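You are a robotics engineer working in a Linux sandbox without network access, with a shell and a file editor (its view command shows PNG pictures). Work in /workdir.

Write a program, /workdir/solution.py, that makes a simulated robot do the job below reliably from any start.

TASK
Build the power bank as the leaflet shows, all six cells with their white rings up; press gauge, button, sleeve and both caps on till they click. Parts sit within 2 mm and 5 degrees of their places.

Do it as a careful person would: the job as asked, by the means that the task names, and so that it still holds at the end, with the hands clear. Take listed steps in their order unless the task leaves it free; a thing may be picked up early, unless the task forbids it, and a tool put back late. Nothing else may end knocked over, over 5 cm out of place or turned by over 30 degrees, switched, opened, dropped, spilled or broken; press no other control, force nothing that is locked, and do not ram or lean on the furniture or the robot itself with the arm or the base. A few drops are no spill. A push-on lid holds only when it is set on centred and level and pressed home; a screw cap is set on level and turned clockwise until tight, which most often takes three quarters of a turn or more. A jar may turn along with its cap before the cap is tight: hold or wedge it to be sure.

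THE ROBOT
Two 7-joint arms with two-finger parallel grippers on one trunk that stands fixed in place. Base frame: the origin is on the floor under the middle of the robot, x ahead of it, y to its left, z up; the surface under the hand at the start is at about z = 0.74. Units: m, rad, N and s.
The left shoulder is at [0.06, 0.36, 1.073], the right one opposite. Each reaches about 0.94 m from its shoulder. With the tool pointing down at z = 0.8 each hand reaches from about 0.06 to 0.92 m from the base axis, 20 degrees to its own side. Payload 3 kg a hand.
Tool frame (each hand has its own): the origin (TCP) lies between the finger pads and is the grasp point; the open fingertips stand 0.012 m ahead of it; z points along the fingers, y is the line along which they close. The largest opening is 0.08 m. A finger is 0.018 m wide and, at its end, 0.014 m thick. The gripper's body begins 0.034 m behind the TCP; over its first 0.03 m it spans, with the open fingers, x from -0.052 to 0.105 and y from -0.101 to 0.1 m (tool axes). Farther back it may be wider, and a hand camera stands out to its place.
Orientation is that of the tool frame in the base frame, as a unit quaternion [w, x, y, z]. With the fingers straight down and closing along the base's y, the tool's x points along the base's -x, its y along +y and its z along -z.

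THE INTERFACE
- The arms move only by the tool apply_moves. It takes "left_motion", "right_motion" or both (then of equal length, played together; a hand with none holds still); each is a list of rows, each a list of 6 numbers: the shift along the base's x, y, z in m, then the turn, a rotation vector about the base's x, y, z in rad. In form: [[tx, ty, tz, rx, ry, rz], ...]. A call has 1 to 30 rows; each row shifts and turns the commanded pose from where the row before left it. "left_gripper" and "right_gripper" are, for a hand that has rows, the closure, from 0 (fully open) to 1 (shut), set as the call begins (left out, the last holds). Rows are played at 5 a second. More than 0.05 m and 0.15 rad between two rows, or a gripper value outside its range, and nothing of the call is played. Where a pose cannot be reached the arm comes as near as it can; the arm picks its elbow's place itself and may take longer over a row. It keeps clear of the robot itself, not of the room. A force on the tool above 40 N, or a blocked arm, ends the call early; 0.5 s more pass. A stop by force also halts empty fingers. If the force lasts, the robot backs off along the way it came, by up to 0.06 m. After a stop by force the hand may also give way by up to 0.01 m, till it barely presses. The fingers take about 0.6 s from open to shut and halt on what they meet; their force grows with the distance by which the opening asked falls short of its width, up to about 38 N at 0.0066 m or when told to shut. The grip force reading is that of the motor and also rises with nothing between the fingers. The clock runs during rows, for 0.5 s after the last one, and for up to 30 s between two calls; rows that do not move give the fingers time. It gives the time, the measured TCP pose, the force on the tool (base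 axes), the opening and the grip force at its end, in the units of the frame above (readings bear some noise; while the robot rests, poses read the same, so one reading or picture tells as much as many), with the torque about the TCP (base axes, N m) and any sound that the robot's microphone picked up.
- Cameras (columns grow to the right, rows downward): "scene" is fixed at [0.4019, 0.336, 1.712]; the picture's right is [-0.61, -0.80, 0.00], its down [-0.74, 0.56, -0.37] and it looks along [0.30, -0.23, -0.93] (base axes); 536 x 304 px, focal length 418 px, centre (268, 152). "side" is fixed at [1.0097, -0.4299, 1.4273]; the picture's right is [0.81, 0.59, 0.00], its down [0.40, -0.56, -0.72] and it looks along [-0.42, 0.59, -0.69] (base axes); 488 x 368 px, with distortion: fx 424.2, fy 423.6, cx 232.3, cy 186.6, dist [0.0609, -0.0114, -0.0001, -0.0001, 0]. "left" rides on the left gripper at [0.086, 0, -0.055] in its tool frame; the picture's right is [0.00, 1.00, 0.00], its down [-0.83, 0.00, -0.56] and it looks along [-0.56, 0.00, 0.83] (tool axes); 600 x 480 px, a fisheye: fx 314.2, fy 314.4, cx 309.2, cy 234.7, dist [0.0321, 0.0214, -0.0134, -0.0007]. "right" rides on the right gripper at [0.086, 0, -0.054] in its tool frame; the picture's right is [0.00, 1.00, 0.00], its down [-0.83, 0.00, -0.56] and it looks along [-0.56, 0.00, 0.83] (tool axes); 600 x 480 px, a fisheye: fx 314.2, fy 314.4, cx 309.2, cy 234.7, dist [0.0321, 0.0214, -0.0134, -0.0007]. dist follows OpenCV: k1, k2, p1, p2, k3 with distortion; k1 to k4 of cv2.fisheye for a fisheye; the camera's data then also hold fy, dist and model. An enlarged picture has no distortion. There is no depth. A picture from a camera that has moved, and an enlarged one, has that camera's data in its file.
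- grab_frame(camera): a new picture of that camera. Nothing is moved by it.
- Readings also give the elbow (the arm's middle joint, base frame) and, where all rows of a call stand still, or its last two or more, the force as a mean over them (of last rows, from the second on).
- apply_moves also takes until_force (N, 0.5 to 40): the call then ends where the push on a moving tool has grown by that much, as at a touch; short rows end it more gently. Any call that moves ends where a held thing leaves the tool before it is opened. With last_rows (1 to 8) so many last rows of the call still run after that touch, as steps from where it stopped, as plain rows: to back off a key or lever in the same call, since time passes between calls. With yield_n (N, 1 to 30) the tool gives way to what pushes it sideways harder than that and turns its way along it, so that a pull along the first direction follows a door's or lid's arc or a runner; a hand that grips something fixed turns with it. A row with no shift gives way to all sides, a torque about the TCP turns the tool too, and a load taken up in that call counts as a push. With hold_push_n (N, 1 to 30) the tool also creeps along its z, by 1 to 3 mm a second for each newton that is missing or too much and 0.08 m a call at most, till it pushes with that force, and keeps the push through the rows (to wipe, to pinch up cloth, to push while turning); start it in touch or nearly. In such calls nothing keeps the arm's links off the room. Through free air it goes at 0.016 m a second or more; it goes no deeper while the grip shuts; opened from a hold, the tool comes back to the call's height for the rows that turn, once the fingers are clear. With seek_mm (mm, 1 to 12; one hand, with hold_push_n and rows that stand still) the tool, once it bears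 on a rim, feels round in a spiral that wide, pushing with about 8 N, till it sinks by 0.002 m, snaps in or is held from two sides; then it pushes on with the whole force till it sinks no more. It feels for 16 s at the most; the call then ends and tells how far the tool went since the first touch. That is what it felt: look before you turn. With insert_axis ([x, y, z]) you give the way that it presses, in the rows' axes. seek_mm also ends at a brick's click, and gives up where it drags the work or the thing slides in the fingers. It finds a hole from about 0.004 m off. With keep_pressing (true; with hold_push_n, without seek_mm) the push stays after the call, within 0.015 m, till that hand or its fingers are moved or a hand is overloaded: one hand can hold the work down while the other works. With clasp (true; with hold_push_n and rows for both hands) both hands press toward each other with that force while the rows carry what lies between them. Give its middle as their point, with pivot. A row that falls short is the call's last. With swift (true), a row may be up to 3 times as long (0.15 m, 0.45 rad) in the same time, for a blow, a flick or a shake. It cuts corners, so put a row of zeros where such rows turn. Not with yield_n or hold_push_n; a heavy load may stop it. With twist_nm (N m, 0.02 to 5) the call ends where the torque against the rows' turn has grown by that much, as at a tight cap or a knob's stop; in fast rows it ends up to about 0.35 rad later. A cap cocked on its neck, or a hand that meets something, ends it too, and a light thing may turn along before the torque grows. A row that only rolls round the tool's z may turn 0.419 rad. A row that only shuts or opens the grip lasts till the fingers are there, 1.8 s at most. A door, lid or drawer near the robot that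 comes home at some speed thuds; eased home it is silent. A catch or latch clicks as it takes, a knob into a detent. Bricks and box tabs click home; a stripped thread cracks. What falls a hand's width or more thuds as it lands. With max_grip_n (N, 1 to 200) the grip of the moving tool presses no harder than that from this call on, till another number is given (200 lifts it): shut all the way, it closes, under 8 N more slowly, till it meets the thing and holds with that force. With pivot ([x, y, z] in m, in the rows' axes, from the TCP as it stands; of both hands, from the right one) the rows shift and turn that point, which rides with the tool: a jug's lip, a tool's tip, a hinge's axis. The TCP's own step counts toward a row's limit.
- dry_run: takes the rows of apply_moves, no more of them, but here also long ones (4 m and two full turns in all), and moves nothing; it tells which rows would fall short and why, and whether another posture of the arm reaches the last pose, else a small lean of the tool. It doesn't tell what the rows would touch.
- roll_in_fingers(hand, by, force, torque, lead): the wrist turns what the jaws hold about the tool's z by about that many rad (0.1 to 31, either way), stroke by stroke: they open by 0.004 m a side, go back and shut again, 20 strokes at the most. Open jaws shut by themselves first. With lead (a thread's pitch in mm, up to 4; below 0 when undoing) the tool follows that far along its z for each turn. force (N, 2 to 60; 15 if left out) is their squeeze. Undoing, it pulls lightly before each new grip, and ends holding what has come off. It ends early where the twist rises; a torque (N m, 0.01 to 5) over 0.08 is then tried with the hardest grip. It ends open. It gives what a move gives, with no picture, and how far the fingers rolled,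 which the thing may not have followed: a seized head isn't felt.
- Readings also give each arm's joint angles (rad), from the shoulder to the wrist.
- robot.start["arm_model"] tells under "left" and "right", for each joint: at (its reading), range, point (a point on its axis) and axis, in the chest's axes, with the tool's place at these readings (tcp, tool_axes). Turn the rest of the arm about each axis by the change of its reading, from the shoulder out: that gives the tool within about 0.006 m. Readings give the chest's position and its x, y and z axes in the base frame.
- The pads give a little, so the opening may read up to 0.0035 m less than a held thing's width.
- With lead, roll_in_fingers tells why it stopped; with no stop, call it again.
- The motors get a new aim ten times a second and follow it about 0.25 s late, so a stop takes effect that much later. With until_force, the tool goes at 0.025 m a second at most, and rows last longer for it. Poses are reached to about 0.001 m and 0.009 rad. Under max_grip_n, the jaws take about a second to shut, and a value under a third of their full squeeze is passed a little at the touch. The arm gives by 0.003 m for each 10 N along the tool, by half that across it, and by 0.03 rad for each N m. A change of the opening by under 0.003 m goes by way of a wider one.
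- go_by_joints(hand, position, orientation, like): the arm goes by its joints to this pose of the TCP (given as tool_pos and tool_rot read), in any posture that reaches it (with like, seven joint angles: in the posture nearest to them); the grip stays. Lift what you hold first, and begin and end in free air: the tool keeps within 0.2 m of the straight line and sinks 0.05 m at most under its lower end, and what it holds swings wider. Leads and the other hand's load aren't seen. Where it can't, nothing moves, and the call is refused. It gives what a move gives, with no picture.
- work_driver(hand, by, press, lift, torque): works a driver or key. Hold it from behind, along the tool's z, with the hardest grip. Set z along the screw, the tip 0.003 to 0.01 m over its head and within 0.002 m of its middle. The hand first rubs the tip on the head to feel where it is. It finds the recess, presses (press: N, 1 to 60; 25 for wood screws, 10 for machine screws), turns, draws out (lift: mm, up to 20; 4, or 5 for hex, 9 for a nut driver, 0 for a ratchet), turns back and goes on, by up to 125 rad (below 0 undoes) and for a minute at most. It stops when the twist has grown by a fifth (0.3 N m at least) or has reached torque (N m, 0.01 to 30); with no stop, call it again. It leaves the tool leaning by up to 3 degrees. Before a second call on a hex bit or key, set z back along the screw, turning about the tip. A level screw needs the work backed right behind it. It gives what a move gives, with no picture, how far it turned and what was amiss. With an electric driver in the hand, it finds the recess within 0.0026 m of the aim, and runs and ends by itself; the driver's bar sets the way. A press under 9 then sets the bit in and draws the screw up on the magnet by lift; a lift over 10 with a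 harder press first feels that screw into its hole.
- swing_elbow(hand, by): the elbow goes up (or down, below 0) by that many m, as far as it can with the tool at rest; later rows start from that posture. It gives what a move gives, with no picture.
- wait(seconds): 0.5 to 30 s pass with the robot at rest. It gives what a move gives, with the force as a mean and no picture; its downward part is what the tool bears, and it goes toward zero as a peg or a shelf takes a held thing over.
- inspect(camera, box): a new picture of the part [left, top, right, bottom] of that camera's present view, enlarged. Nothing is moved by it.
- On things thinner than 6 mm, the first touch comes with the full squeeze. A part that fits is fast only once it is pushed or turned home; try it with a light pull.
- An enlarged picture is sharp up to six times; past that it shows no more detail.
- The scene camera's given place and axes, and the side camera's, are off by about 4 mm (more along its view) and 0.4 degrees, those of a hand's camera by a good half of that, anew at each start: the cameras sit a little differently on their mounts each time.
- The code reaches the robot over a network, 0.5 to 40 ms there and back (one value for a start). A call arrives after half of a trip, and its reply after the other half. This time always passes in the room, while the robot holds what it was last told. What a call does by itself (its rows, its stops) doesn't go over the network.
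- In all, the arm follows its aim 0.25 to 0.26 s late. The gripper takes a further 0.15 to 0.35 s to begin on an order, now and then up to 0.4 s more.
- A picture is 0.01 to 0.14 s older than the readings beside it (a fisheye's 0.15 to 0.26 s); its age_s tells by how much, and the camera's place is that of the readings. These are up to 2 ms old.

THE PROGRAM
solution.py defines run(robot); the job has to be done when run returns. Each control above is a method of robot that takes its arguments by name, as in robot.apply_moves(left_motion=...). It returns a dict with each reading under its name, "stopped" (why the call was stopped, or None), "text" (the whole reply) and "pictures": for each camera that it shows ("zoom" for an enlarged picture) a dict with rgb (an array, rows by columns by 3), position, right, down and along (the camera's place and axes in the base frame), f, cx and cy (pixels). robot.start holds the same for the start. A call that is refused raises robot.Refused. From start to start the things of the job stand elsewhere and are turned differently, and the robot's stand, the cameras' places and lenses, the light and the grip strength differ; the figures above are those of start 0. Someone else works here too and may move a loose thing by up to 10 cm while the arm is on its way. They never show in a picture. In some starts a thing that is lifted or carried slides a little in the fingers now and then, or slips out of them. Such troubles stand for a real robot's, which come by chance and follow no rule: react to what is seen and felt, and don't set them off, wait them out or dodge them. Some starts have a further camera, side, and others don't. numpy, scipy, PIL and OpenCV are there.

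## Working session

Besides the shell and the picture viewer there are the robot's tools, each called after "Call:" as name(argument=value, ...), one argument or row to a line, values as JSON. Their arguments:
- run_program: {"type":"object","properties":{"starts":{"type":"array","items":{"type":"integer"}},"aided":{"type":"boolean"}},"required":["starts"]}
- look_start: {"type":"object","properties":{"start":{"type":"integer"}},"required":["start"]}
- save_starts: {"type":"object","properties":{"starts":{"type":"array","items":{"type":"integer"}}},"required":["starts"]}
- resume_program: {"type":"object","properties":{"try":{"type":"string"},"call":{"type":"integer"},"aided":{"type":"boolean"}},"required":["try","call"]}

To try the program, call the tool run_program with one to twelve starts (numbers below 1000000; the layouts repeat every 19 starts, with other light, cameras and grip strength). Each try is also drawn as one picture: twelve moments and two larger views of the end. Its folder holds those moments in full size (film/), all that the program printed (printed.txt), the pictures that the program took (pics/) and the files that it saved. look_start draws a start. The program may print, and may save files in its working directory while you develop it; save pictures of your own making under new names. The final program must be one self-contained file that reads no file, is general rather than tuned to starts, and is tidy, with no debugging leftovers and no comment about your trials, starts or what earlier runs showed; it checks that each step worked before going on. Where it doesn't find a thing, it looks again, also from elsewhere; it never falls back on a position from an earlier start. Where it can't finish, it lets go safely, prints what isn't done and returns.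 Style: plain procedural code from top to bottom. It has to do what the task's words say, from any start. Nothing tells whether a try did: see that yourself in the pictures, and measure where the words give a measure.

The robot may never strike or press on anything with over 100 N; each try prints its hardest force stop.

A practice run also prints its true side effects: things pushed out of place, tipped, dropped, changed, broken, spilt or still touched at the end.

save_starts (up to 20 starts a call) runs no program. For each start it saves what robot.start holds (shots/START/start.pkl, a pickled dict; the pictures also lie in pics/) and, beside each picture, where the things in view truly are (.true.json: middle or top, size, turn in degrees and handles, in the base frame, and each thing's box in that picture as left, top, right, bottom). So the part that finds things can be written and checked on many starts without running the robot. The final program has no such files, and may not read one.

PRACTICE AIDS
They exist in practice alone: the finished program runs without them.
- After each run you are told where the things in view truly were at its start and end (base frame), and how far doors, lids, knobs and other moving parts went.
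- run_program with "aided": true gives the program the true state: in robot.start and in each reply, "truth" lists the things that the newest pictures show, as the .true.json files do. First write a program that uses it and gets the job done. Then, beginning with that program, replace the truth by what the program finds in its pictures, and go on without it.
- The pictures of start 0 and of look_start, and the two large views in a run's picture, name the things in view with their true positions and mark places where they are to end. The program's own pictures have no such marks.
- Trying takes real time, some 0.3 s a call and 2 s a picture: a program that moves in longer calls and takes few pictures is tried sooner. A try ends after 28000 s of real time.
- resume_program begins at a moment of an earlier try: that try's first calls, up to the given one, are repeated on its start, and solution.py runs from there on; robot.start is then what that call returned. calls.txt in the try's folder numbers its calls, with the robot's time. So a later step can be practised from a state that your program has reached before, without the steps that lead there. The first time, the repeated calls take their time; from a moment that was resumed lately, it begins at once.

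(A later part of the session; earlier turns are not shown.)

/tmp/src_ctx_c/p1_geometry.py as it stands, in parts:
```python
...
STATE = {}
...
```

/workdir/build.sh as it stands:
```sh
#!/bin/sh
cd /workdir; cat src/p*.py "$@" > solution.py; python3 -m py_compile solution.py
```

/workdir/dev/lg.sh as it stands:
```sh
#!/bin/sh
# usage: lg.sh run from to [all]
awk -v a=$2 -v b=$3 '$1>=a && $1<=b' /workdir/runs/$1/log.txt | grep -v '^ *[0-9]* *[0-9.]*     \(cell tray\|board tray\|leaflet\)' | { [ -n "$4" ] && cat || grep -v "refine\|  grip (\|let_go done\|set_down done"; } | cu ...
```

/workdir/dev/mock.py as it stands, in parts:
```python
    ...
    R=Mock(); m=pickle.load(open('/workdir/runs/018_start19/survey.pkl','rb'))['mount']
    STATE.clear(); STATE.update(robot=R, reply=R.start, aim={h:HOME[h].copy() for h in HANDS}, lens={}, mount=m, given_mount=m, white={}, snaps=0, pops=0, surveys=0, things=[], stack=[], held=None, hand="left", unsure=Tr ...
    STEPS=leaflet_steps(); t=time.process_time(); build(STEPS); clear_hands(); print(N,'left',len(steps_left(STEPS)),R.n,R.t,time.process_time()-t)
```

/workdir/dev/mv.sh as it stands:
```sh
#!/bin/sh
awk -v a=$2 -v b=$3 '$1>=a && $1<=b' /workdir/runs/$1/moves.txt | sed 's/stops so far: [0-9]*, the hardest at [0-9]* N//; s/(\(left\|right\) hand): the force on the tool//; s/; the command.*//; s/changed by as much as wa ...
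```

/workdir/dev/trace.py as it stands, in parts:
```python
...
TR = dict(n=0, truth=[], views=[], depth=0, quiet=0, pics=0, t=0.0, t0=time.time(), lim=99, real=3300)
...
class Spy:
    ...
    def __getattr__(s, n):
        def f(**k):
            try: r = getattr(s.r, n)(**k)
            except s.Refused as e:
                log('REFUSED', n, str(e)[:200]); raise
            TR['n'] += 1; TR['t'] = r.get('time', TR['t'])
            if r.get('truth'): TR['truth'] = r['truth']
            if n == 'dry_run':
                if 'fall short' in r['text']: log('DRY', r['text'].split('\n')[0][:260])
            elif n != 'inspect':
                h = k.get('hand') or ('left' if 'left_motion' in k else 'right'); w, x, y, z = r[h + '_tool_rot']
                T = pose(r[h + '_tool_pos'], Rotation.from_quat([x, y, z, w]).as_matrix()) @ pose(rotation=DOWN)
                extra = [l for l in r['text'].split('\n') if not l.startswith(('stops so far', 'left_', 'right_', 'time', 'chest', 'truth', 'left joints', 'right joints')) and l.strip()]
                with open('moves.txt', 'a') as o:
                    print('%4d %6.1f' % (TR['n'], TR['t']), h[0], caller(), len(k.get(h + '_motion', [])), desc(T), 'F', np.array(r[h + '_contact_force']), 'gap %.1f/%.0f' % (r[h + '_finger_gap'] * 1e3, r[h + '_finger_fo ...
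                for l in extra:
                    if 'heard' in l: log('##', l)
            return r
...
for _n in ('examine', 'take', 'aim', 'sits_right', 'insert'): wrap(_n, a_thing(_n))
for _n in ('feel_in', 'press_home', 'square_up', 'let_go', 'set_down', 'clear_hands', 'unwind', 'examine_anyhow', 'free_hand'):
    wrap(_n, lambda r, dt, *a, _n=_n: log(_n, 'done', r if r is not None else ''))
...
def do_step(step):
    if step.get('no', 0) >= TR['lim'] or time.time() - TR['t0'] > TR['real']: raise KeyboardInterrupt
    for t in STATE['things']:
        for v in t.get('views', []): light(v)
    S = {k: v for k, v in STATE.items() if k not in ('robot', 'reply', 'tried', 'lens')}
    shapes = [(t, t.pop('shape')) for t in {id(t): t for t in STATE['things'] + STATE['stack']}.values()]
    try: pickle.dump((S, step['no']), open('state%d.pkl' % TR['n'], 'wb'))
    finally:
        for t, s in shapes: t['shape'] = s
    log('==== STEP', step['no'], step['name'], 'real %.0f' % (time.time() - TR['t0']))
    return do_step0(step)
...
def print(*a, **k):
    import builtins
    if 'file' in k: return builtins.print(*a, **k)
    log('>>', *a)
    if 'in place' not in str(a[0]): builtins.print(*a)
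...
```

```bash
cd /workdir && sed -i 's/snaps=0, pops=0, surveys=0/snaps=0, pops=0, popped=False, surveys=0/' dev/mock.py && python3 - <<'EOF'
s=open('/workdir/dev/trace.py').read()
s=s.replace("""                for l in extra:
""","""                if n == 'apply_moves':
                    with open('aims.txt', 'a') as o: print(TR['n'], int(h == 'left'), len(k[h + '_motion']), int('until_force' in k), int(bool(r['stopped'])), *np.round(np.r_[STATE['aim'][h][:3, 3], np.sum(k[h + '_motion'], 0)[:3], r[h + '_tool_pos']] * 1e3, 2), *np.round(r[h + '_contact_force'], 1), file=o)
                for l in extra:
""")
s=s.replace("'examine_anyhow', 'free_hand')","'examine_anyhow', 'free_hand', 'grip_sleeve', 'level_top_cap')")
open('/workdir/dev/trace.py','w').write(s)
EOF
echo "TR['lim']=99; KEEP=False; TR['real']=9000" > dev/opt.py; ./build.sh && ls /tmp/found*.pkl | head -30 | tr '\n' ' '; time python3 dev/mock.py 0 3 6 14 15 2>&1 | grep -v "in place"
```

```text
/tmp/found0.pkl /tmp/found1.pkl /tmp/found10.pkl /tmp/found11.pkl /tmp/found12.pkl /tmp/found13.pkl /tmp/found14.pkl /tmp/found15.pkl /tmp/found16.pkl /tmp/found17.pkl /tmp/found18.pkl /tmp/found2.pkl /tmp/found3.pkl /tmp/found4.pkl /tmp/found5.pkl /tmp/found6.pkl /tmp/found7.pkl /tmp/found8.pkl /tmp/found9.pkl 0 left 0 402 793.9999999999999 50.284742437
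3 left 0 417 827.0999999999998 45.572447344000004
6 left 0 445 881.1 45.771394769
Trouble with the button: the button was not found.
Trouble with the button: the button was not found.
Trouble with the button: the button was not found.
Trouble with the button: the button was not found.
Trouble with the button: the button was not found.
Trouble with the button: the button was not found.
Trouble with the button: the button was not found.
14 left 4 285 555.5000000000002 30.35273967500001
15 left 0 375 711.3000000000001 49.82421738299999
real	3m44.532s
user	3m39.240s
sys	0m4.871s
```

```bash
cd /workdir && ./build.sh dev/hooks.py dev/trace.py dev/opt.py
```

```text
(no output)
```

Call:
run_program(
  starts=[76,77,78,79,80,81],
  aided=true,
)

```text
start 76: the program ran to its end; ended at 1501 s after 1029 calls; force stops 0; side effects: none; picture: runs/031_start76/film.png
truly, at the start (base frame, m): case foot middle [0.766, 0.156, 0.745], turned -105.0 degrees; green contact board middle [0.785, 0.255, 0.755], turned -90.0 degrees; grey cell spacer middle [0.662, 0.203, 0.75], turned 123.0 degrees; red cell spacer middle [0.839, 0.408, 0.753], turned -96.0 degrees; round cell middle [0.836, 0.164, 0.772], turned 121.0 degrees; round cell middle [0.804, 0.336, 0.777], turned 125.0 degrees; round cell middle [0.867, 0.334, 0.769], turned 69.0 degrees; round cell middle [0.678, 0.477, 0.772], turned -52.0 degrees; round cell middle [0.618, 0.431, 0.777], turned 89.0 degrees; round cell middle [0.636, 0.134, 0.772], turned -62.0 degrees; yellow contact board middle [0.625, 0.052, 0.755], turned -90.0 degrees; blue power board middle [0.587, -0.125, 0.751], turned 158.0 degrees; charge gauge middle [0.742, -0.187, 0.745], turned -71.0 degrees; orange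 button middle [0.687, -0.184, 0.745], turned 44.0 degrees; case sleeve middle [0.816, 0.068, 0.784], turned 4.0 degrees; top cap middle [0.832, -0.111, 0.748], turned 77.0 degrees
truly, at the end (base frame, m): case foot middle [0.674, -0.089, 0.75], turned -120.0 degrees; green contact board middle [0.675, -0.088, 0.75], turned 60.0 degrees; grey cell spacer middle [0.674, -0.089, 0.756], turned 60.0 degrees; red cell spacer middle [0.674, -0.088, 0.817], turned -120.0 degrees; round cell middle [0.662, -0.069, 0.784], turned 63.0 degrees; round cell middle [0.669, -0.097, 0.784], turned 5.0 degrees; round cell middle [0.698, -0.09, 0.784], turned -73.0 degrees; round cell middle [0.651, -0.087, 0.784], turned -98.0 degrees; round cell middle [0.687, -0.108, 0.784], turned 48.0 degrees; round cell middle [0.68, -0.08, 0.784], turned -47.0 degrees; yellow contact board middle [0.675, -0.089, 0.819], turned -120.0 degrees; blue power board middle [0.675, -0.089, 0.826], turned 60.0 degrees; charge gauge middle [0.675, -0.089, 0.826], turned -121.0 degrees; orange button middle [0.694, -0.1, 0.829], turned -109.0 degrees; case sleeve middle [0.674, -0.088, 0.789], turned 60.0 degrees; top cap middle [0.674, -0.088, 0.829], turned 60.0 degrees
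Trouble with the foot: the foot has moved.
Trouble with the cell: the cell has slid in the fingers.
Trouble with the gauge: row 2 steps farther than a row can; nothing moved.
Trouble with the button: there is no way to take the button.
The power bank is built.

start 77: the program ran to its end; ended at 1320 s after 926 calls; force stops 0; side effects: none; picture: runs/031_start77/film.png
truly, at the start (base frame, m): case foot middle [0.61, 0.195, 0.745], turned 64.0 degrees; green contact board middle [0.785, 0.305, 0.755], turned -90.0 degrees; grey cell spacer middle [0.613, 0.535, 0.746], turned -130.0 degrees; red cell spacer middle [0.856, 0.51, 0.751], turned 104.0 degrees; round cell middle [0.554, 0.126, 0.772], turned -89.0 degrees; round cell middle [0.773, 0.231, 0.772], turned -156.0 degrees; round cell middle [0.715, 0.303, 0.777], turned 80.0 degrees; round cell middle [0.77, 0.55, 0.772], turned -80.0 degrees; round cell middle [0.934, 0.455, 0.772], turned 98.0 degrees; round cell middle [0.651, 0.29, 0.777], turned 54.0 degrees; yellow contact board middle [0.635, 0.095, 0.755], turned -90.0 degrees; blue power board middle [0.705, 0.225, 0.746], turned 111.0 degrees; charge gauge middle [0.687, -0.086, 0.75], turned 73.0 degrees; orange button middle [0.718, 0.114, 0.75], turned 162.0 degrees; case sleeve middle [0.914, -0.076, 0.78], turned 103.0 degrees; top cap middle [0.799, 0.127, 0.749], turned -18.0 degrees
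truly, at the end (base frame, m): case foot middle [0.732, -0.002, 0.75], turned -180.0 degrees; green contact board middle [0.732, -0.002, 0.75], turned 1.0 degrees; grey cell spacer middle [0.732, -0.002, 0.756], turned -180.0 degrees; red cell spacer middle [0.732, -0.002, 0.817], turned 1.0 degrees; round cell middle [0.722, 0.019, 0.784], turned -159.0 degrees; round cell middle [0.743, 0.019, 0.784], turned -98.0 degrees; round cell middle [0.722, -0.023, 0.784], turned 119.0 degrees; round cell middle [0.722, -0.002, 0.784], turned -95.0 degrees; round cell middle [0.743, -0.023, 0.784], turned 12.0 degrees; round cell middle [0.743, -0.002, 0.784], turned 64.0 degrees; yellow contact board middle [0.732, -0.002, 0.819], turned -179.0 degrees; blue power board middle [0.732, -0.002, 0.826], turned 1.0 degrees; charge gauge middle [0.732, -0.002, 0.826], turned -180.0 degrees; orange button middle [0.732, -0.025, 0.829], turned 118.0 degrees; case sleeve middle [0.732, -0.002, 0.789], turned 0.0 degrees; top cap middle [0.732, -0.002, 0.829], turned 0.0 degrees
Trouble with the sleeve: the sleeve has moved.
The power bank is built.

start 78: the program ran to its end; ended at 708 s after 428 calls; force stops 0; side effects: none; picture: runs/031_start78/film.png
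truly, at the start (base frame, m): case foot middle [0.779, 0.15, 0.745], turned -85.0 degrees; green contact board middle [0.785, 0.255, 0.755], turned -90.0 degrees; grey cell spacer middle [0.785, 0.332, 0.751], turned -90.0 degrees; red cell spacer middle [0.771, 0.42, 0.753], turned -137.0 degrees; round cell middle [0.693, 0.125, 0.772], turned -117.0 degrees; round cell middle [0.616, 0.478, 0.772], turned 15.0 degrees; round cell middle [0.87, 0.287, 0.77], turned -89.0 degrees; round cell middle [0.583, 0.226, 0.777], turned -101.0 degrees; round cell middle [0.795, 0.492, 0.772], turned 33.0 degrees; round cell middle [0.655, 0.334, 0.777], turned -95.0 degrees; yellow contact board middle [0.635, 0.045, 0.755], turned -90.0 degrees; blue power board middle [0.717, 0.229, 0.751], turned -1.0 degrees; charge gauge middle [0.838, -0.106, 0.75], turned 170.0 degrees; orange button middle [0.566, -0.016, 0.745], turned 91.0 degrees; case sleeve middle [0.734, -0.015, 0.785], turned -32.0 degrees; top cap middle [0.704, -0.201, 0.744], turned -78.0 degrees
truly, at the end (base frame, m): case foot middle [0.633, -0.097, 0.75], turned -15.0 degrees; green contact board middle [0.632, -0.097, 0.75], turned 165.0 degrees; grey cell spacer middle [0.64, -0.095, 0.761], turned 176.0 degrees; red cell spacer middle [0.771, 0.42, 0.753], turned -136.0 degrees; round cell middle [0.693, 0.125, 0.772], turned -117.0 degrees; round cell middle [0.616, 0.478, 0.772], turned 15.0 degrees; round cell middle [0.87, 0.287, 0.77], turned -89.0 degrees; round cell middle [0.583, 0.226, 0.777], turned -101.0 degrees; round cell middle [0.795, 0.492, 0.772], turned 33.0 degrees; round cell middle [0.655, 0.334, 0.777], turned -95.0 degrees; yellow contact board middle [0.635, 0.045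, 0.755], turned -90.0 degrees; blue power board middle [0.717, 0.229, 0.751], turned -1.0 degrees; charge gauge middle [0.838, -0.106, 0.75], turned 171.0 degrees; orange button middle [0.566, -0.016, 0.745], turned 91.0 degrees; case sleeve middle [0.734, -0.015, 0.785], turned -32.0 degrees; top cap middle [0.704, -0.201, 0.744], turned -78.0 degrees
Trouble with the foot: the foot is not between the fingers.
Trouble with the grey: the grey is not between the fingers.
Trouble with the grey: there is no way to take the grey.
Trouble with the grey: the grey was not found.
Trouble with the grey: there is no way to take the grey.
Trouble with the grey: there is no way to take the grey.
Trouble with the grey: the grey was not found.
Trouble with the grey: the grey was not found.
Not done: grey, cell, cell, cell, cell, cell, cell, red, yellow, blue, gauge, button, sleeve, top cap, dust cap.

start 79: the program ran to its end; ended at 1106 s after 735 calls; force stops 0; side effects: none; picture: runs/031_start79/film.png
truly, at the start (base frame, m): case foot middle [0.797, 0.149, 0.745], turned -100.0 degrees; green contact board middle [0.785, 0.255, 0.755], turned -90.0 degrees; grey cell spacer middle [0.762, 0.465, 0.749], turned -174.0 degrees; red cell spacer middle [0.585, 0.481, 0.751], turned -146.0 degrees; round cell middle [0.684, 0.154, 0.772], turned -135.0 degrees; round cell middle [0.557, 0.239, 0.772], turned 45.0 degrees; round cell middle [0.883, 0.452, 0.772], turned -125.0 degrees; round cell middle [0.606, 0.198, 0.772], turned -43.0 degrees; round cell middle [0.553, 0.34, 0.772], turned -92.0 degrees; round cell middle [0.707, 0.495, 0.772], turned -25.0 degrees; yellow contact board middle [0.635, 0.045, 0.755], turned -90.0 degrees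; blue power board middle [0.788, -0.124, 0.76], turned 125.0 degrees; charge gauge middle [0.724, -0.155, 0.748], turned 47.0 degrees; orange button middle [0.55, -0.044, 0.745], turned 123.0 degrees; case sleeve middle [0.612, 0.128, 0.78], turned 176.0 degrees; top cap middle [0.62, -0.111, 0.749], turned 125.0 degrees
truly, at the end (base frame, m): case foot middle [0.734, -0.047, 0.75], turned -122.0 degrees; green contact board middle [0.735, -0.047, 0.75], turned -122.0 degrees; grey cell spacer middle [0.735, -0.047, 0.756], turned 58.0 degrees; red cell spacer middle [0.735, -0.047, 0.817], turned -122.0 degrees; round cell middle [0.722, -0.027, 0.784], turned -155.0 degrees; round cell middle [0.74, -0.038, 0.784], turned 115.0 degrees; round cell middle [0.711, -0.045, 0.784], turned -148.0 degrees; round cell middle [0.758, -0.049, 0.784], turned 157.0 degrees; round cell middle [0.729, -0.056, 0.784], turned 150.0 degrees; round cell middle [0.747, -0.067, 0.784], turned 6.0 degrees; yellow contact board middle [0.735, -0.047, 0.819], turned -122.0 degrees; blue power board middle [0.734, -0.046, 0.826], turned 57.0 degrees; charge gauge middle [0.734, -0.046, 0.827], turned 58.0 degrees; orange button middle [0.754, -0.059, 0.829], turned 54.0 degrees; case sleeve middle [0.735, -0.047, 0.789], turned -122.0 degrees; top cap middle [0.735, -0.047, 0.829], turned 57.0 degrees
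The power bank is built.

start 80: the program ran to its end; ended at 1580 s after 1096 calls; force stops 0; side effects: none; picture: runs/031_start80/film.png
truly, at the start (base frame, m): case foot middle [0.809, 0.166, 0.745], turned -89.0 degrees; green contact board middle [0.785, 0.255, 0.755], turned -90.0 degrees; grey cell spacer middle [0.786, 0.513, 0.746], turned 72.0 degrees; red cell spacer middle [0.709, 0.428, 0.753], turned -120.0 degrees; round cell middle [0.583, 0.507, 0.772], turned 124.0 degrees; round cell middle [0.648, 0.151, 0.772], turned 68.0 degrees; round cell middle [0.723, 0.307, 0.777], turned -12.0 degrees; round cell middle [0.587, 0.291, 0.777], turned -167.0 degrees; round cell middle [0.819, 0.41, 0.777], turned -74.0 degrees; round cell middle [0.934, 0.398, 0.772], turned -137.0 degrees; yellow contact board middle [0.651, 0.067, 0.755], turned -92.0 degrees; blue power board middle [0.632, -0.116, 0.76], turned 11.0 degrees; charge gauge middle [0.78, 0.016, 0.75], turned -111.0 degrees; orange button middle [0.83, -0.087, 0.75], turned -22.0 degrees; case sleeve middle [0.716, -0.194, 0.78], turned 180.0 degrees; top cap middle [0.595, -0.107, 0.747], turned -133.0 degrees
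truly, at the end (base frame, m): case foot middle [0.779, 0.348, 0.75], turned -106.0 degrees; green contact board middle [0.779, 0.348, 0.75], turned 75.0 degrees; grey cell spacer middle [0.779, 0.347, 0.756], turned 74.0 degrees; red cell spacer middle [0.779, 0.348, 0.817], turned -106.0 degrees; round cell middle [0.776, 0.337, 0.784], turned -174.0 degrees; round cell middle [0.756, 0.343, 0.784], turned 71.0 degrees; round cell middle [0.782, 0.357, 0.784], turned 70.0 degrees; round cell middle [0.796, 0.332, 0.784], turned -172.0 degrees; round cell middle [0.762, 0.363, 0.784], turned -144.0 degrees; round cell middle [0.801, 0.352, 0.784], turned -69.0 degrees; yellow contact board middle [0.779, 0.347, 0.819], turned -106.0 degrees; blue power board middle [0.779, 0.348, 0.826], turned 74.0 degrees; charge gauge middle [0.779, 0.348, 0.827], turned -106.0 degrees; orange button middle [0.801, 0.342, 0.829], turned 14.0 degrees; case sleeve middle [0.779, 0.348, 0.789], turned 74.0 degrees; top cap middle [0.779, 0.348, 0.829], turned 75.0 degrees
Trouble with the foot: the foot is not between the fingers.
Trouble with the foot: something is in the way of the foot.
While clearing the hands: something is in the way of the foot.
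While clearing the hands: something is in the way of the foot.
Trouble with the gauge: the gauge is not between the fingers.
Trouble with the button: the button has moved.
The power bank is built.

start 81: the program ran to its end; ended at 1085 s after 758 calls; force stops 0; side effects: none; picture: runs/031_start81/film.png
truly, at the start (base frame, m): case foot middle [0.684, 0.165, 0.745], turned -75.0 degrees; green contact board middle [0.785, 0.255, 0.755], turned -90.0 degrees; grey cell spacer middle [0.754, 0.349, 0.751], turned 39.0 degrees; red cell spacer middle [0.845, 0.41, 0.752], turned 0.0 degrees; round cell middle [0.808, 0.116, 0.772], turned 37.0 degrees; round cell middle [0.64, 0.265, 0.777], turned 51.0 degrees; round cell middle [0.606, 0.164, 0.772], turned -166.0 degrees; round cell middle [0.72, 0.25, 0.777], turned -23.0 degrees; round cell middle [0.794, 0.175, 0.772], turned -61.0 degrees; round cell middle [0.73, 0.473, 0.772], turned -17.0 degrees; yellow contact board middle [0.636, 0.045, 0.755], turned -90.0 degrees; blue power board middle [0.582, 0.068, 0.756], turned -130.0 degrees; charge gauge middle [0.692, 0.105, 0.745], turned 166.0 degrees; orange button middle [0.596, -0.2, 0.745], turned 11.0 degrees; case sleeve middle [0.787, -0.176, 0.783], turned 86.0 degrees; top cap middle [0.765, -0.035, 0.749], turned -123.0 degrees
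truly, at the end (base frame, m): case foot middle [0.618, 0.158, 0.745], turned 149.0 degrees; green contact board middle [0.618, 0.157, 0.745], turned 149.0 degrees; grey cell spacer middle [0.618, 0.158, 0.751], turned 149.0 degrees; red cell spacer middle [0.618, 0.158, 0.812], turned -31.0 degrees; round cell middle [0.62, 0.182, 0.779], turned -16.0 degrees; round cell middle [0.609, 0.164, 0.779], turned 26.0 degrees; round cell middle [0.638, 0.171, 0.779], turned -78.0 degrees; round cell middle [0.627, 0.153, 0.779], turned -44.0 degrees; round cell middle [0.598, 0.146, 0.779], turned -33.0 degrees; round cell middle [0.616, 0.135, 0.779], turned 28.0 degrees; yellow contact board middle [0.618, 0.159, 0.814], turned 149.0 degrees; blue power board middle [0.618, 0.159, 0.821], turned 148.0 degrees; charge gauge middle [0.618, 0.159, 0.821], turned 148.0 degrees; orange button middle [0.63, 0.178, 0.824], turned 121.0 degrees; case sleeve middle [0.618, 0.158, 0.784], turned 149.0 degrees; top cap middle [0.618, 0.158, 0.824], turned 148.0 degrees
The power bank is built.
```

```bash
cd /workdir; for s in 76 77 78 79 80 81; do echo == $s; grep -E ">> (Trouble|While|Not)|END|REFUSED|level_top|SURVEY" runs/031_start$s/log.txt | cut -c1-130; done
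```

```text
== 76
  47   48.2 SURVEY 53s 20
  55   85.8 >> Trouble with the foot: the foot has moved.
 100  137.1 SURVEY 47s 20
 260  378.7 >> Trouble with the cell: the cell has slid in the fingers.
 692  987.9     REFUSED apply_moves row 2 steps farther than a row can; nothing moved
 692  987.9 >> Trouble with the gauge: row 2 steps farther than a row can; nothing moved.
 742 1058.7 >> Trouble with the button: there is no way to take the button.
 788 1110.5 SURVEY 29s 20
1028 1501.5 END real 3138
== 77
  46   47.1 SURVEY 42s 20
 644  919.9 >> Trouble with the sleeve: the sleeve has moved.
 688  970.0 SURVEY 28s 20
 867 1241.6   level_top_cap done 
 926 1319.8 END real 3250
== 78
  45   46.7 SURVEY 61s 20
  62  101.2 >> Trouble with the foot: the foot is not between the fingers.
 103  147.3 SURVEY 45s 20
 182  277.3 >> Trouble with the grey: the grey is not between the fingers.
 224  324.4 SURVEY 50s 20
 226  358.9 >> Trouble with the grey: there is no way to take the grey.
 266  404.4 SURVEY 47s 19
 266  404.4 >> Trouble with the grey: the grey was not found.
 305  475.6 SURVEY 51s 20
 307  510.3 >> Trouble with the grey: there is no way to take the grey.
 347  555.7 SURVEY 55s 20
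 349  590.2 >> Trouble with the grey: there is no way to take the grey.
 389  637.0 SURVEY 56s 19
 389  637.0 >> Trouble with the grey: the grey was not found.
 428  708.3 SURVEY 54s 19
 428  708.3 >> Trouble with the grey: the grey was not found.
 428  708.3 >> Not done: grey, cell, cell, cell, cell, cell, cell, red, yellow, blue, gauge, button, sleeve, top cap, dust cap.
 428  708.3 END real 1565
== 79
  44   44.6 SURVEY 42s 20
 735 1106.4 END real 2062
== 80
  51   52.7 SURVEY 39s 20
  69  104.2 >> Trouble with the foot: the foot is not between the fingers.
 117  158.6 SURVEY 42s 20
 139  218.0 >> Trouble with the foot: something is in the way of the foot.
 145  225.1   >> While clearing the hands: something is in the way of the foot.
 151  232.8   >> While clearing the hands: something is in the way of the foot.
 209  302.4 SURVEY 39s 20
 678  960.4 >> Trouble with the gauge: the gauge is not between the fingers.
 727 1018.5 SURVEY 28s 20
 805 1156.2 >> Trouble with the button: the button has moved.
 849 1206.6 SURVEY 23s 20
1084 1556.9   level_top_cap done 
1096 1580.1 END real 3173
== 81
  46   46.2 SURVEY 43s 20
 758 1084.6 END real 1957
```

```bash
cd /workdir && for s in 76 77 79 80 81; do echo == $s; n=$(grep -n "STEP 14" runs/031_start$s/log.txt | head -1 | cut -d: -f1); tail -n +$n runs/031_start$s/log.txt | grep -E "##|STEP|press_home|feel_in|SITS|grip_sleeve" | sed -E 's/ \(.*(True|False).*/ \1/; s/^ *([0-9]+) +[0-9.]+ +/\1 /; s/real.*//; s/ done//; s/## heard://; s/==== STEP//' | tr '\n' '|'; echo; done
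```

```text
== 76
822  14 sleeve |878  snap|878 feel_in True|884 SITS_RIGHT sleeve True|884  15 top cap |936 feel_in True|942  snap, pop|943 press_home 0.8328|946 SITS_RIGHT top cap True|949  snap|951 grip_sleeve |951  16 dust cap |997 feel_in True|1015  pop|1015 press_home 0.844|1018 SITS_RIGHT dust cap True|1021  snap|1023 grip_sleeve |1026  snap|1027 press_home 0.8446|
== 77
609  14 sleeve |688  14 sleeve |715  snap|715 feel_in True|721 SITS_RIGHT sleeve True|721  15 top cap |771 feel_in True|777  snap|778 press_home 0.833|781 SITS_RIGHT top cap True|781  16 dust cap |810 feel_in True|816  pop|827 press_home 0.8438|830 SITS_RIGHT dust cap True|833  snap|835 grip_sleeve |850  pop|858 press_home 0.8444|861  snap|863 grip_sleeve |866  pop|867 press_home 0.8328|888 press_home 0.8442|891  snap|893 grip_sleeve |907  pop|920  snap|920 press_home 0.8442|923  snap|925 grip_sleeve |
== 79
579  14 sleeve |608  snap|608 feel_in True|614 SITS_RIGHT sleeve True|614  15 top cap |639 feel_in True|645  snap, pop|646 press_home 0.833|649 SITS_RIGHT top cap True|652  snap|654 grip_sleeve |654  16 dust cap |714 feel_in True|720  pop|724  snap|725 press_home 0.8442999999999999|728 SITS_RIGHT dust cap True|731  snap|733 grip_sleeve |
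== 80
881  14 sleeve |941  snap|941 feel_in True|947 SITS_RIGHT sleeve True|947  15 top cap |986 feel_in True|992  snap|993 press_home 0.833|996 SITS_RIGHT top cap True|996  16 dust cap |1031 feel_in True|1047 press_home 0.8441|1051 SITS_RIGHT dust cap True|1068  pop|1075 press_home 0.8445|1078  snap|1080 grip_sleeve |1083  pop|1084 press_home 0.8329|1088  snap|1089 press_home 0.8437|1092  snap|1094 grip_sleeve |
== 81
656  14 sleeve |688  snap|688 feel_in True|694 SITS_RIGHT sleeve True|694  15 top cap |716 feel_in True|722  snap|723 press_home 0.8281999999999999|726 SITS_RIGHT top cap True|726  16 dust cap |751 feel_in True|752  snap|757 SITS_RIGHT dust cap True|
```

```bash
cd /workdir && W=170 dev/lg.sh 031_start78 160 230 | grep -v "^ *[0-9]* *[0-9.]*      *[a-z ]*(" | head -50; W=140 dev/mv.sh 031_start78 166 184
```

```text
 167  255.5   SITS_RIGHT green (632.94 -99.28 748.14) yaw -15.16 tilt 0.05 err [ 0.9 -2.3 -0.9] yaw -0.2 T0 flat True 0.8s
 167  255.5 INSERT green (632.94 -99.28 748.14) yaw -15.16 tilt 0.05 err [ 0.9 -2.3 -0.9] yaw -0.2 T0 flat  1.8s
 167  255.5 >> The green is in place.
 167  255.5 ==== STEP 2 grey real 612
 167  255.5 PLAN grey : grey left seat cost -0.1 from (785.94 333.25 745.00) yaw 90.30 tilt 0.00 to (633.45 -98.89 749.92) yaw -15.02 tilt 0.06 w 44 m 0.006 tool (785.94 
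 171  260.6 EXAMINE grey (785.55 332.06 745.00) yaw 90.28 tilt 0.00 err [ 0.5  0.1 -0.2] yaw 0.3 T0 flat  0.2s
 171  260.6 PLAN grey : grey left seat cost -0.1 from (785.55 332.06 745.00) yaw 90.28 tilt 0.00 to (633.45 -98.89 749.92) yaw -15.02 tilt 0.06 w 44 m 0.006 tool (785.54 
 180  270.4 TAKE grey (785.73 331.88 756.76) yaw 90.46 tilt 0.23 err [ 0.7 -0.1 -0.4] yaw 0.5 T0 flat  0.5s
 182  277.3     TROUBLE in aim the grey is not between the fingers
 182  277.3   AIM grey (635.75 -100.67 818.36) yaw -4.30 tilt 0.15 err [-4.2 -5.7 63.2] yaw -0.3 T0 flat  0.2s
 182  277.3   TROUBLE in insert the grey is not between the fingers
 182  277.3 INSERT grey (635.75 -100.67 818.36) yaw -4.30 tilt 0.15 err [-4.2 -5.7 63.2] yaw -0.3 T0 flat  0.2s
 182  277.3 >> Trouble with the grey: the grey is not between the fingers.
 185  284.1 clear_hands done 
 196  298.7   unwind done 
 224  324.4 SURVEY 50s 20
 224  324.4 ==== STEP 2 grey real 783
 224  324.4 NO PLAN grey 5.0s
 226  358.9   EXAMINE grey (886.11 34.48 731.71) yaw 89.45 tilt 42.95 err [250.1 129.5 -25. ] yaw -86.6 T0   0.1s
 226  358.9 examine_anyhow done 
 226  358.9 NO PLAN grey 0.8s
 226  358.9 >> Trouble with the grey: there is no way to take the grey.
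 228  365.6   unwind done 
 228  365.6 clear_hands done 
 166  255.5 l move<travel<go_over<sits_right 7 (620.10 -149.90 878.00) yaw -105.11 tilt 0.34 F [-0.4  0.   0.6] gap 56.3/0 q0.7 
 170  260.6 l move<travel<go_over 18 (838.50 331.70 873.00) yaw 0.11 tilt 0.23 F [ 1.4 -0.8  0.4] gap 56.3/0 q0.3 
 174  262.9 l move<travel<take 7 (784.40 331.40 778.80) yaw 0.11 tilt 0.11 F [ 0.5 -0.6  0.4] gap 56.3/0 q0.3 
 176  264.7 l move<take 5 (785.30 331.60 771.80) yaw 0.11 tilt 0.23 F [-0.3 -0.1  0.8] gap 56.3/0 q0.3 
 177  266.1 l move<take 4 (785.10 331.50 765.80) yaw 0.11 tilt 0.11 F [ 0.1 -0.1  0.6] gap 56.3/0 q0.3 
 178  267.0 l settle<take 2 (785.10 331.60 764.60) yaw 0.57 tilt 0.23 F [0.1 0.8 0.2] gap 56.3/0 q0.3 
 179  268.9 l take 5 (785.00 331.90 764.60) yaw 0.46 tilt 0.23 F [-0.1  1.5 -0.8] gap 43.4/40 q0.3 
 180  270.4 l move<take 5 (785.10 331.80 776.30) yaw 0.46 tilt 0.23 F [ 0.3  0.7 -0.1] gap 43.4/40 q0.3 
 181  271.6 l move<travel<go_over<aim 3 (785.70 332.10 787.30) yaw 0.46 tilt 0.23 F [ 0.1 -0.5 -0.6] gap 43.4/40 q0.3 
 182  277.3 l move<travel<go_over<aim 30 (635.80 -100.10 837.90) yaw -94.30 tilt 0.16 F [ 0.1  0.1 -1.1] gap 0.2/28 q0.6 stopped in row 26 (
 183  278.5 l move<travel<go_home<clear_hands 3 (635.50 -98.40 859.10) yaw -94.13 tilt 0.23 F [ 0.   0.2 -0.5] gap 0.2/28 q0.6 
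 184  279.6 l move<travel<go_home<clear_hands 3 (636.60 -99.30 855.30) yaw -94.13 tilt 0.23 F [-0.4 -1.1  0.8] gap 0.2/28 q0.6 
```

View /workdir/runs/031_start78/film.png

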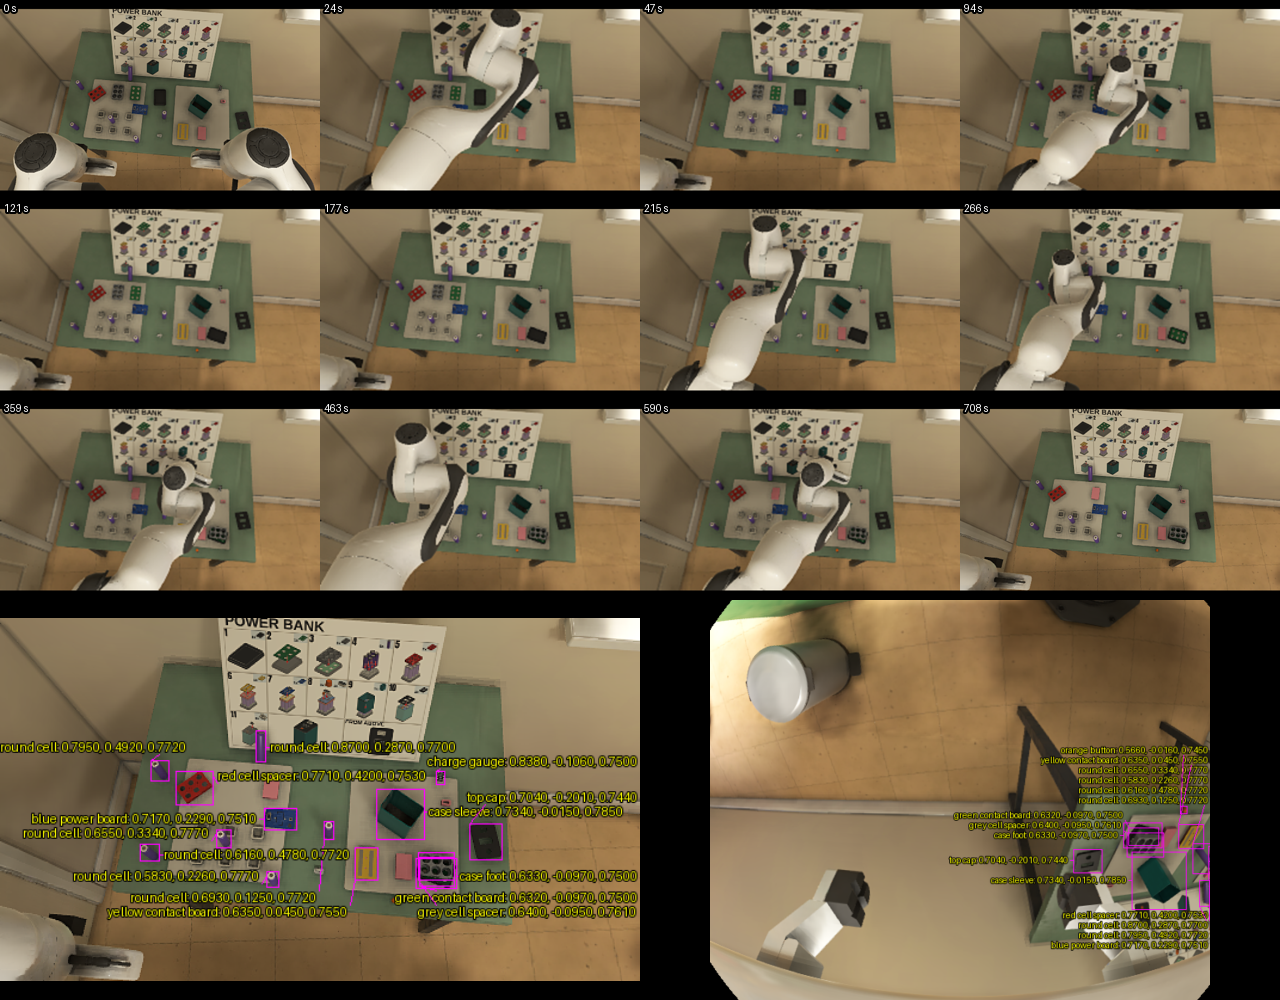

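```bash
cd /workdir && sed -n 1,9p src/p5_find.py; sed -n 33,279p src/p5_find.py
```

```text
# ---------------------------------------------------------------- the heights of what stands on the table

GROUND_LOW, GROUND_SIZE, GROUND_PITCH = np.array([0.36, -0.45]), (500, 860), 1.5 * MM


def ground_cells(points):
    return np.clip(((points[..., :2] - GROUND_LOW) / GROUND_PITCH).astype(int), 0, np.array(GROUND_SIZE) - 1)




# ---------------------------------------------------------------- finding the things on the table

FIELD_LOW, FIELD_SIZE, FIELD_PITCH = np.array([0.48, -0.32]), (264, 512), 2 * MM
LEVELS = TABLE_Z + MM * np.arange(1, 90, 4)
EDGE_WAYS = np.arange(6) * np.pi / 6
FLOORS = [0, 5, 13]
SURE = 0.6
ALIKE = [{"cell tray", "board tray"}, {"grey", "foot", "top cap"}]
TWINS = {"top cap": [(0, 0, 180)], "blue": [(0, 0, 180)], "gauge": [(90, 0, 0), (180, 0, 0), (270, 0, 0)]}

# For each kind of thing: how many there are, how often it looks the same in a turn about its z,
# the heights (mm) over the table at which it is sought, and the turns (degrees about x, about y) in which it may rest.
KINDS = {
    "cell tray": (1, 1, [0], [(0, 0)]),
    "board tray": (1, 1, [0], [(0, 0)]),
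    "leaflet": (1, 1, [0], [(59, 0)]),
    "sleeve": (1, 2, [0, 5], [(0, 0), (90, 0), (0, 90)]),
    "cell": (6, 0, [0, 5], [(0, 0), (22, 0), (45, 0), (68, 0), (90, 0), (180, 0)]),
    "red": (1, 2, FLOORS, [(0, 0)]),
    "blue": (1, 1, FLOORS, [(0, 0)]),
    "yellow": (1, 2, FLOORS, [(0, 0)]),
    "green": (1, 2, FLOORS, [(0, 0)]),
    "button": (1, 0, [0, 5], [(0, 0), (90, 0)]),
    "grey": (1, 2, [0, 5], [(0, 0)]),
    "foot": (1, 2, [0, 5], [(0, 0)]),
    "top cap": (1, 1, [0, 5], [(0, 0)]),
    "gauge": (1, 2, [0, 5], [(0, 0), (90, 0), (180, 0), (0, 90)]),
    "dust cap": (1, 2, [0, 5], [(0, 0), (90, 0), (62, 0), (115, 0), (0, 65), (0, 115)]),
}
SQUARELY = {"cell tray": 0, "board tray": 0, "leaflet": -np.pi / 2}


def white_balance(views):
    """The colour cast of a camera, from the bright and least green of what it sees on the table."""
    spots = grid(np.arange(0.58, 0.86, 0.005), np.arange(-0.25, 0.6, 0.005), [TABLE_Z])
    logs = np.log(np.vstack([sample(view, pixels_of(view, spots))[framed(view, pixels_of(view, spots))] for view in views]))
    logs = logs[logs.mean(1) > np.median(logs.mean(1)) - 0.3]
    pale = logs @ [1, -2, 1]
    logs = logs[pale > np.quantile(pale, 0.8)]
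    return np.median(logs - logs.mean(1, keepdims=True), 0)


def flatten(view):
    """The view's colours and edges as seen from above, on the plane of the table, and the corner of that map."""
    camera = camera_of(view)
    rays = np.c_[(grid([0, 1], [0, 1]) * view["rgb"].shape[1::-1] - view["centre"]) / view["f"], np.ones(4)] @ camera[:3, :3].T
    ends = camera[:2, 3] + rays[:, :2] * (camera[2, 3] - TABLE_Z) / np.maximum(-rays[:, 2:], 0.2)
    low = np.maximum(ends.min(0), FIELD_LOW - 0.05)
    size = (np.minimum(ends.max(0), FIELD_LOW + np.array(FIELD_SIZE) * FIELD_PITCH + 0.1) - low) // FIELD_PITCH
    xs, ys = [start + (np.arange(3 * count) - 1) * FIELD_PITCH / 3 for start, count in zip(low, size)]
    pixels = pixels_of(view, grid(xs, ys, [TABLE_Z])).reshape(len(xs), len(ys), 2)
    colours = sample(view, pixels)
    mixed = np.log(colours) @ EDGE_MIX
    dx, dy = cv2.Sobel(mixed, -1, 0, 1) / 4, cv2.Sobel(mixed, -1, 1, 0) / 4
    cosine, sine = np.sum(dy * dy - dx * dx, -1), -2 * np.sum(dx * dy, -1)
    power = np.hypot(cosine, sine) + 1e-9
    gain = 255 * np.clip(np.sqrt(np.sqrt(power)) / 0.5 - 0.4, 0, 1) / power
    edges = [gain * np.maximum(cosine * float(np.cos(2 * way)) + sine * float(np.sin(2 * way)), 0) for way in EDGE_WAYS]
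    shown = framed(view, pixels)
    maps = [*LOOKS.take(colour_codes(view, colours), 1), *[cv2.dilate(edge.astype(np.uint8), np.ones((3, 3))) for edge in edges]]
    return np.dstack([cv2.resize(each * shown, None, fx=1 / 3, fy=1 / 3, interpolation=cv2.INTER_AREA) for each in maps]), low


def paint(mask, things, place):
    """Clears the mask where the things show; of a tray, only its edges. Place gives the cells of points."""
    for thing in things:
        if "tray" in thing["name"]:
            for cell in place(out_of(thing["pose"], thing["shape"]["outline"]))[:, ::-1].round().astype(int).tolist():
                cv2.circle(mask, cell, 2, 0, -1)
        else:
            hull = cv2.convexHull(place(cloud(thing))[:, ::-1].round().astype(np.int32))
            cv2.polylines(cv2.fillConvexPoly(mask, hull, 0), [hull], True, 0, 3)
    return mask


def build_field(views, explained=(), levels=LEVELS):
    """For each level over the table, each colour and each way of an edge: a map of how much all views show it.

    What the explained things account for is left out.
    """
    flats = []
    for view in views:
        if "flat" not in view:
            view["flat"] = flatten(view)
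        (flat, low), eye = view["flat"], camera_of(view)[:3, 3]
        mask = paint(np.ones(flat.shape[:2], np.uint8), explained, lambda points: (
            eye[:2] - low + (points - eye)[:, :2] * (eye[2] - TABLE_Z) / np.maximum(eye[2] - points[:, 2:], 0.02)) / FIELD_PITCH)
        flats.append((flat * mask[..., None], low, eye))
    field = np.zeros((len(LEVELS) + 1, len(COLOURS) + len(EDGE_WAYS), *FIELD_SIZE), np.uint8)
    for maps, level in zip(field, levels):
        total = np.zeros((*FIELD_SIZE, len(maps)), np.uint16)
        for flat, low, eye in flats:
            scale = (eye[2] - level) / (eye[2] - TABLE_Z)
            corner = (eye[:2] + (low - eye[:2]) * scale - FIELD_LOW) / FIELD_PITCH
            first = np.clip(corner, 0, FIELD_SIZE).astype(int)
            last = np.clip(corner + np.array(flat.shape[:2]) * scale, first, FIELD_SIZE).astype(int)
            if (last > first).all():
                warp = np.c_[scale * np.eye(2), (corner - first)[::-1]]
                total[first[0]:last[0], first[1]:last[1]] += cv2.warpAffine(flat, warp, tuple((last - first)[::-1].tolist()))
        maps[:] = np.moveaxis(total * (15 / np.maximum(total[..., :1], 500).astype(np.float32)) + 0.5, 2, 0)
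    return field


def some(points, count):
    return points[RANDOM.permutation(len(points))[:count]]


def pattern(thing):
    """What a resting thing shows from above.

    These are its edge points across and along, each with its way, then its faces with their colours, and a ring round it.
    """
    shape, frame, eye = thing["shape"], thing["pose"], np.array([0.001, 0.001, 50.0])
    marks = edge_marks_from(thing, eye)
    marks = marks[first_met(thing, eye, out_of(frame, marks[:, 0] + 2.5 * shape["pitch"] * marks[:, 2])) == 0]
    ways = marks[:, 1] @ frame[:3, :3].T
    edges = np.c_[out_of(frame, marks[:, 0]), np.arctan2(ways[:, 1], ways[:, 0])][norm(ways[:, :2]) > 0.45]
    across = np.abs(np.sin(edges[:, 3])) < 0.7
    faces = np.c_[out_of(frame, shape["skin"]), shape["colours"]][shape["normals"] @ frame[2, :3] > -0.3]
    covers = first_met(thing, eye, faces[:, :3] + MM * UP)
    shown = (covers == 0) | (covers == faces[:, 3]) | (norm(shape["half"]) < shape["height"] / 4)
    faces = faces[shown & (faces[:, 3] != COLOURS.index("metal"))]
    ring = faces[:, :3] + (4 * MM + shape["radius"] / 10) * unit(RANDOM.normal(size=(len(faces), 3)) * [1, 1, 0])
    ring = ring[first_met(thing, eye, ring, 1.1) == 0]
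    return [some(points[points[:, 2] < LEVELS[-1] - 5 * MM], 33) for points in (edges[across], edges[~across], faces, ring)]


def field_sum(field, points, channels, weight):
    """For each place of the field, the weighted mean of the channels at these points round it, in 12000ths."""
    count = FIELD_SIZE[0] * FIELD_SIZE[1]
    x, y = np.round(points[:, :2] / FIELD_PITCH).astype(int).T
    starts = ((np.abs(points[:, 2:3] - LEVELS).argmin(1) * field.shape[1] + channels) * FIELD_SIZE[0] + x) * FIELD_SIZE[1] + y
    scores = np.zeros(count, np.int16)
    for group in np.array_split(starts, len(starts) // 17 + 1):
        total = np.zeros(count, np.uint8)
        for start in group:
            total += field.ravel()[start:start + count]
        scores += total * np.int16(round(800 * weight / max(len(points), 1)))
    return scores.reshape(FIELD_SIZE)


def pattern_scores(field, name, across, along, faces, ring):
    """The score of a pattern at each place of the field."""
    sides = []
    for edges in (across, along):
        ways = np.round(edges[:, 3] / EDGE_WAYS[1]).astype(int)
        sides.append(field_sum(field, edges, len(COLOURS) + ways % 6, 1.0)
                     + field_sum(field, edges[::3], len(COLOURS) + (ways[::3] + 3) % 6, -0.5))
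    scores = np.minimum(*sides) // 4 * 3 + np.maximum(*sides) // 4
    own, table = int(np.median(faces[:, 3])), COLOURS.index("table")
    if name in SQUARELY:
        return scores + field_sum(field, faces, table, -0.5) + field_sum(field, ring, table, 0.5)
    if own > table:
        return scores + field_sum(field, faces, faces[:, 3].astype(int), 1.0) + field_sum(field, ring, own, -0.5)
    scores += field_sum(field, faces, faces[:, 3].astype(int), 0.4)
    return scores if COLOURS[own] == "white" else scores + field_sum(field, ring, own, -0.15)


def resting(name, rotation, floor):
    """A thing with this rotation on a floor of that height, its middle over the origin."""
    thing = new_thing(name, pose(rotation=rotation))
    thing["pose"][:3, 3] = np.r_[-middle(thing)[:2], floor - cloud(thing)[:, 2].min()]
    return thing


def guesses(field, name, rest, floors):
    """Poses in which the field shows a thing of this kind that rests that way, the likeliest first."""
    count, symmetry = KINDS[name][:2]
    thing = resting(name, turn(np.radians([*rest, 0])), TABLE_Z)
    patterns, found = pattern(thing), []
    span = 2 * np.pi / (max(symmetry, 1) if rest[0] % 180 == rest[1] == 0 else 1)
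    steps = 1 if symmetry == 0 and rest[0] % 180 == 0 else int(span * norm(cloud(thing)[:, :2]).max() / (3.5 * MM)) + 1
    yaws = SQUARELY[name] + np.radians(np.arange(-12, 13)) if name in SQUARELY else np.arange(steps) * span / steps
    for sector in np.array_split(yaws, 1 if name in SQUARELY else min(len(yaws), round(span / 1.6))):
        frames = [pose([0, 0, floor * MM], yawed(yaw)) for yaw in sector for floor in floors]
        scores = []
        for frame in frames:
            across, along, faces, ring = [np.c_[out_of(frame, points[:, :3]), points[:, 3:]] for points in patterns]
            twist = [0, 0, 0, np.arctan2(frame[1, 0], frame[0, 0])]
            scores.append(pattern_scores(field, name, across + twist, along + twist, faces, ring))
        best = np.max(scores, 0)
        for _ in range(count + 5):
            cell = np.unravel_index(best.argmax(), FIELD_SIZE)
            frame = frames[np.argmax([each[cell] for each in scores])] @ thing["pose"]
            found.append((best[cell] / 12000, shifted(frame, [*(FIELD_LOW + np.array(cell) * FIELD_PITCH), 0])))
            cv2.circle(best, (int(cell[1]), int(cell[0])), int(thing["shape"]["half"].min() / FIELD_PITCH) + 2, 0, -1)
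    found.sort(key=lambda each: -each[0])
    return found


def clashes(thing, things):
    """Whether one of the things, of much the same colour, already takes this one's place."""
    for each in things:
        if each["name"] == thing["name"] or any({each["name"], thing["name"]} <= group for group in ALIKE):
            for inner, outer in ((thing, each), (each, thing)):
                box = outer["shape"]["corners"][-1] - outer["shape"]["middle"]
                if (np.abs(into(outer["pose"], middle(inner)) - outer["shape"]["middle"]) < box + 7 * MM).all():
                    return True
    return False


def views_of(thing, views):
    return [view for view in views if framed(view, pixels_of(view, cloud(thing)[::9])).mean() > 0.05]


def turned_over(thing, angles):
    """The thing's pose after a turn (degrees) about its own middle."""
    centre = pose(thing["shape"]["middle"])
    return thing["pose"] @ centre @ pose(rotation=turn(np.radians(angles))) @ inverse(centre)


def choose_pose(thing, frames, views, radii, things):
    """Of the thing's pose and these others, takes the one whose edges the views confirm best."""
    twins = [dict(thing, pose=frame) for frame in [thing["pose"], *frames]]
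    scores = np.array([refine([twin], views, radii, without(things, thing), tries=20) for twin in twins])
    evidence = (scores - 0.6 * scores.max()) * [twin["marks"] * (1 + 0.03 * twin["pose"][2, 2]) for twin in twins]
    thing["pose"] = twins[np.argmax(evidence)]["pose"]


def find_ring(cell, views, things):
    """Turns a cell's pose so that its top is the end where a ring stands out round the middle."""
    angles = np.arange(16) * np.pi / 8
    circles = np.vstack([np.c_[np.cos(angles), np.sin(angles), 0 * angles] * radius * MM for radius in (5.4, 1.8)])
    contrasts = cell.setdefault("contrasts", [[], []])
    for end, way in enumerate((-1, 1)):
        points, outward = out_of(cell["pose"], circles + end * cell["shape"]["height"] * UP), way * cell["pose"][:3, 2]
        for view in views:
            if unit(camera_of(view)[:3, 3] - points[0]) @ outward > 0.35 \
                    and in_sight(view, points + MM * outward, without(things, cell)).all():
                light = np.log(sample(view, pixels_of(view, points))[:, 1])
                contrasts[end].append(np.median(light[:16]) - np.median(light[16:]))
    bottom, top = [np.ptp([0, *each]) if each else 0.2 for each in contrasts]
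    if bottom > top and (bottom > 0.2 or len(contrasts[1]) > 1):
        cell["pose"] = turned_over(cell, (180, 0, 0))
        contrasts.reverse()


def tell_sides(thing, views, radii, things):
    """Settles which way round a thing lies that looks much the same both ways."""
    if thing["name"] == "cell":
        find_ring(thing, views, things)
    elif thing["name"] in TWINS:
        choose_pose(thing, [turned_over(thing, angles) for angles in TWINS[thing["name"]]], views, radii, things)
```

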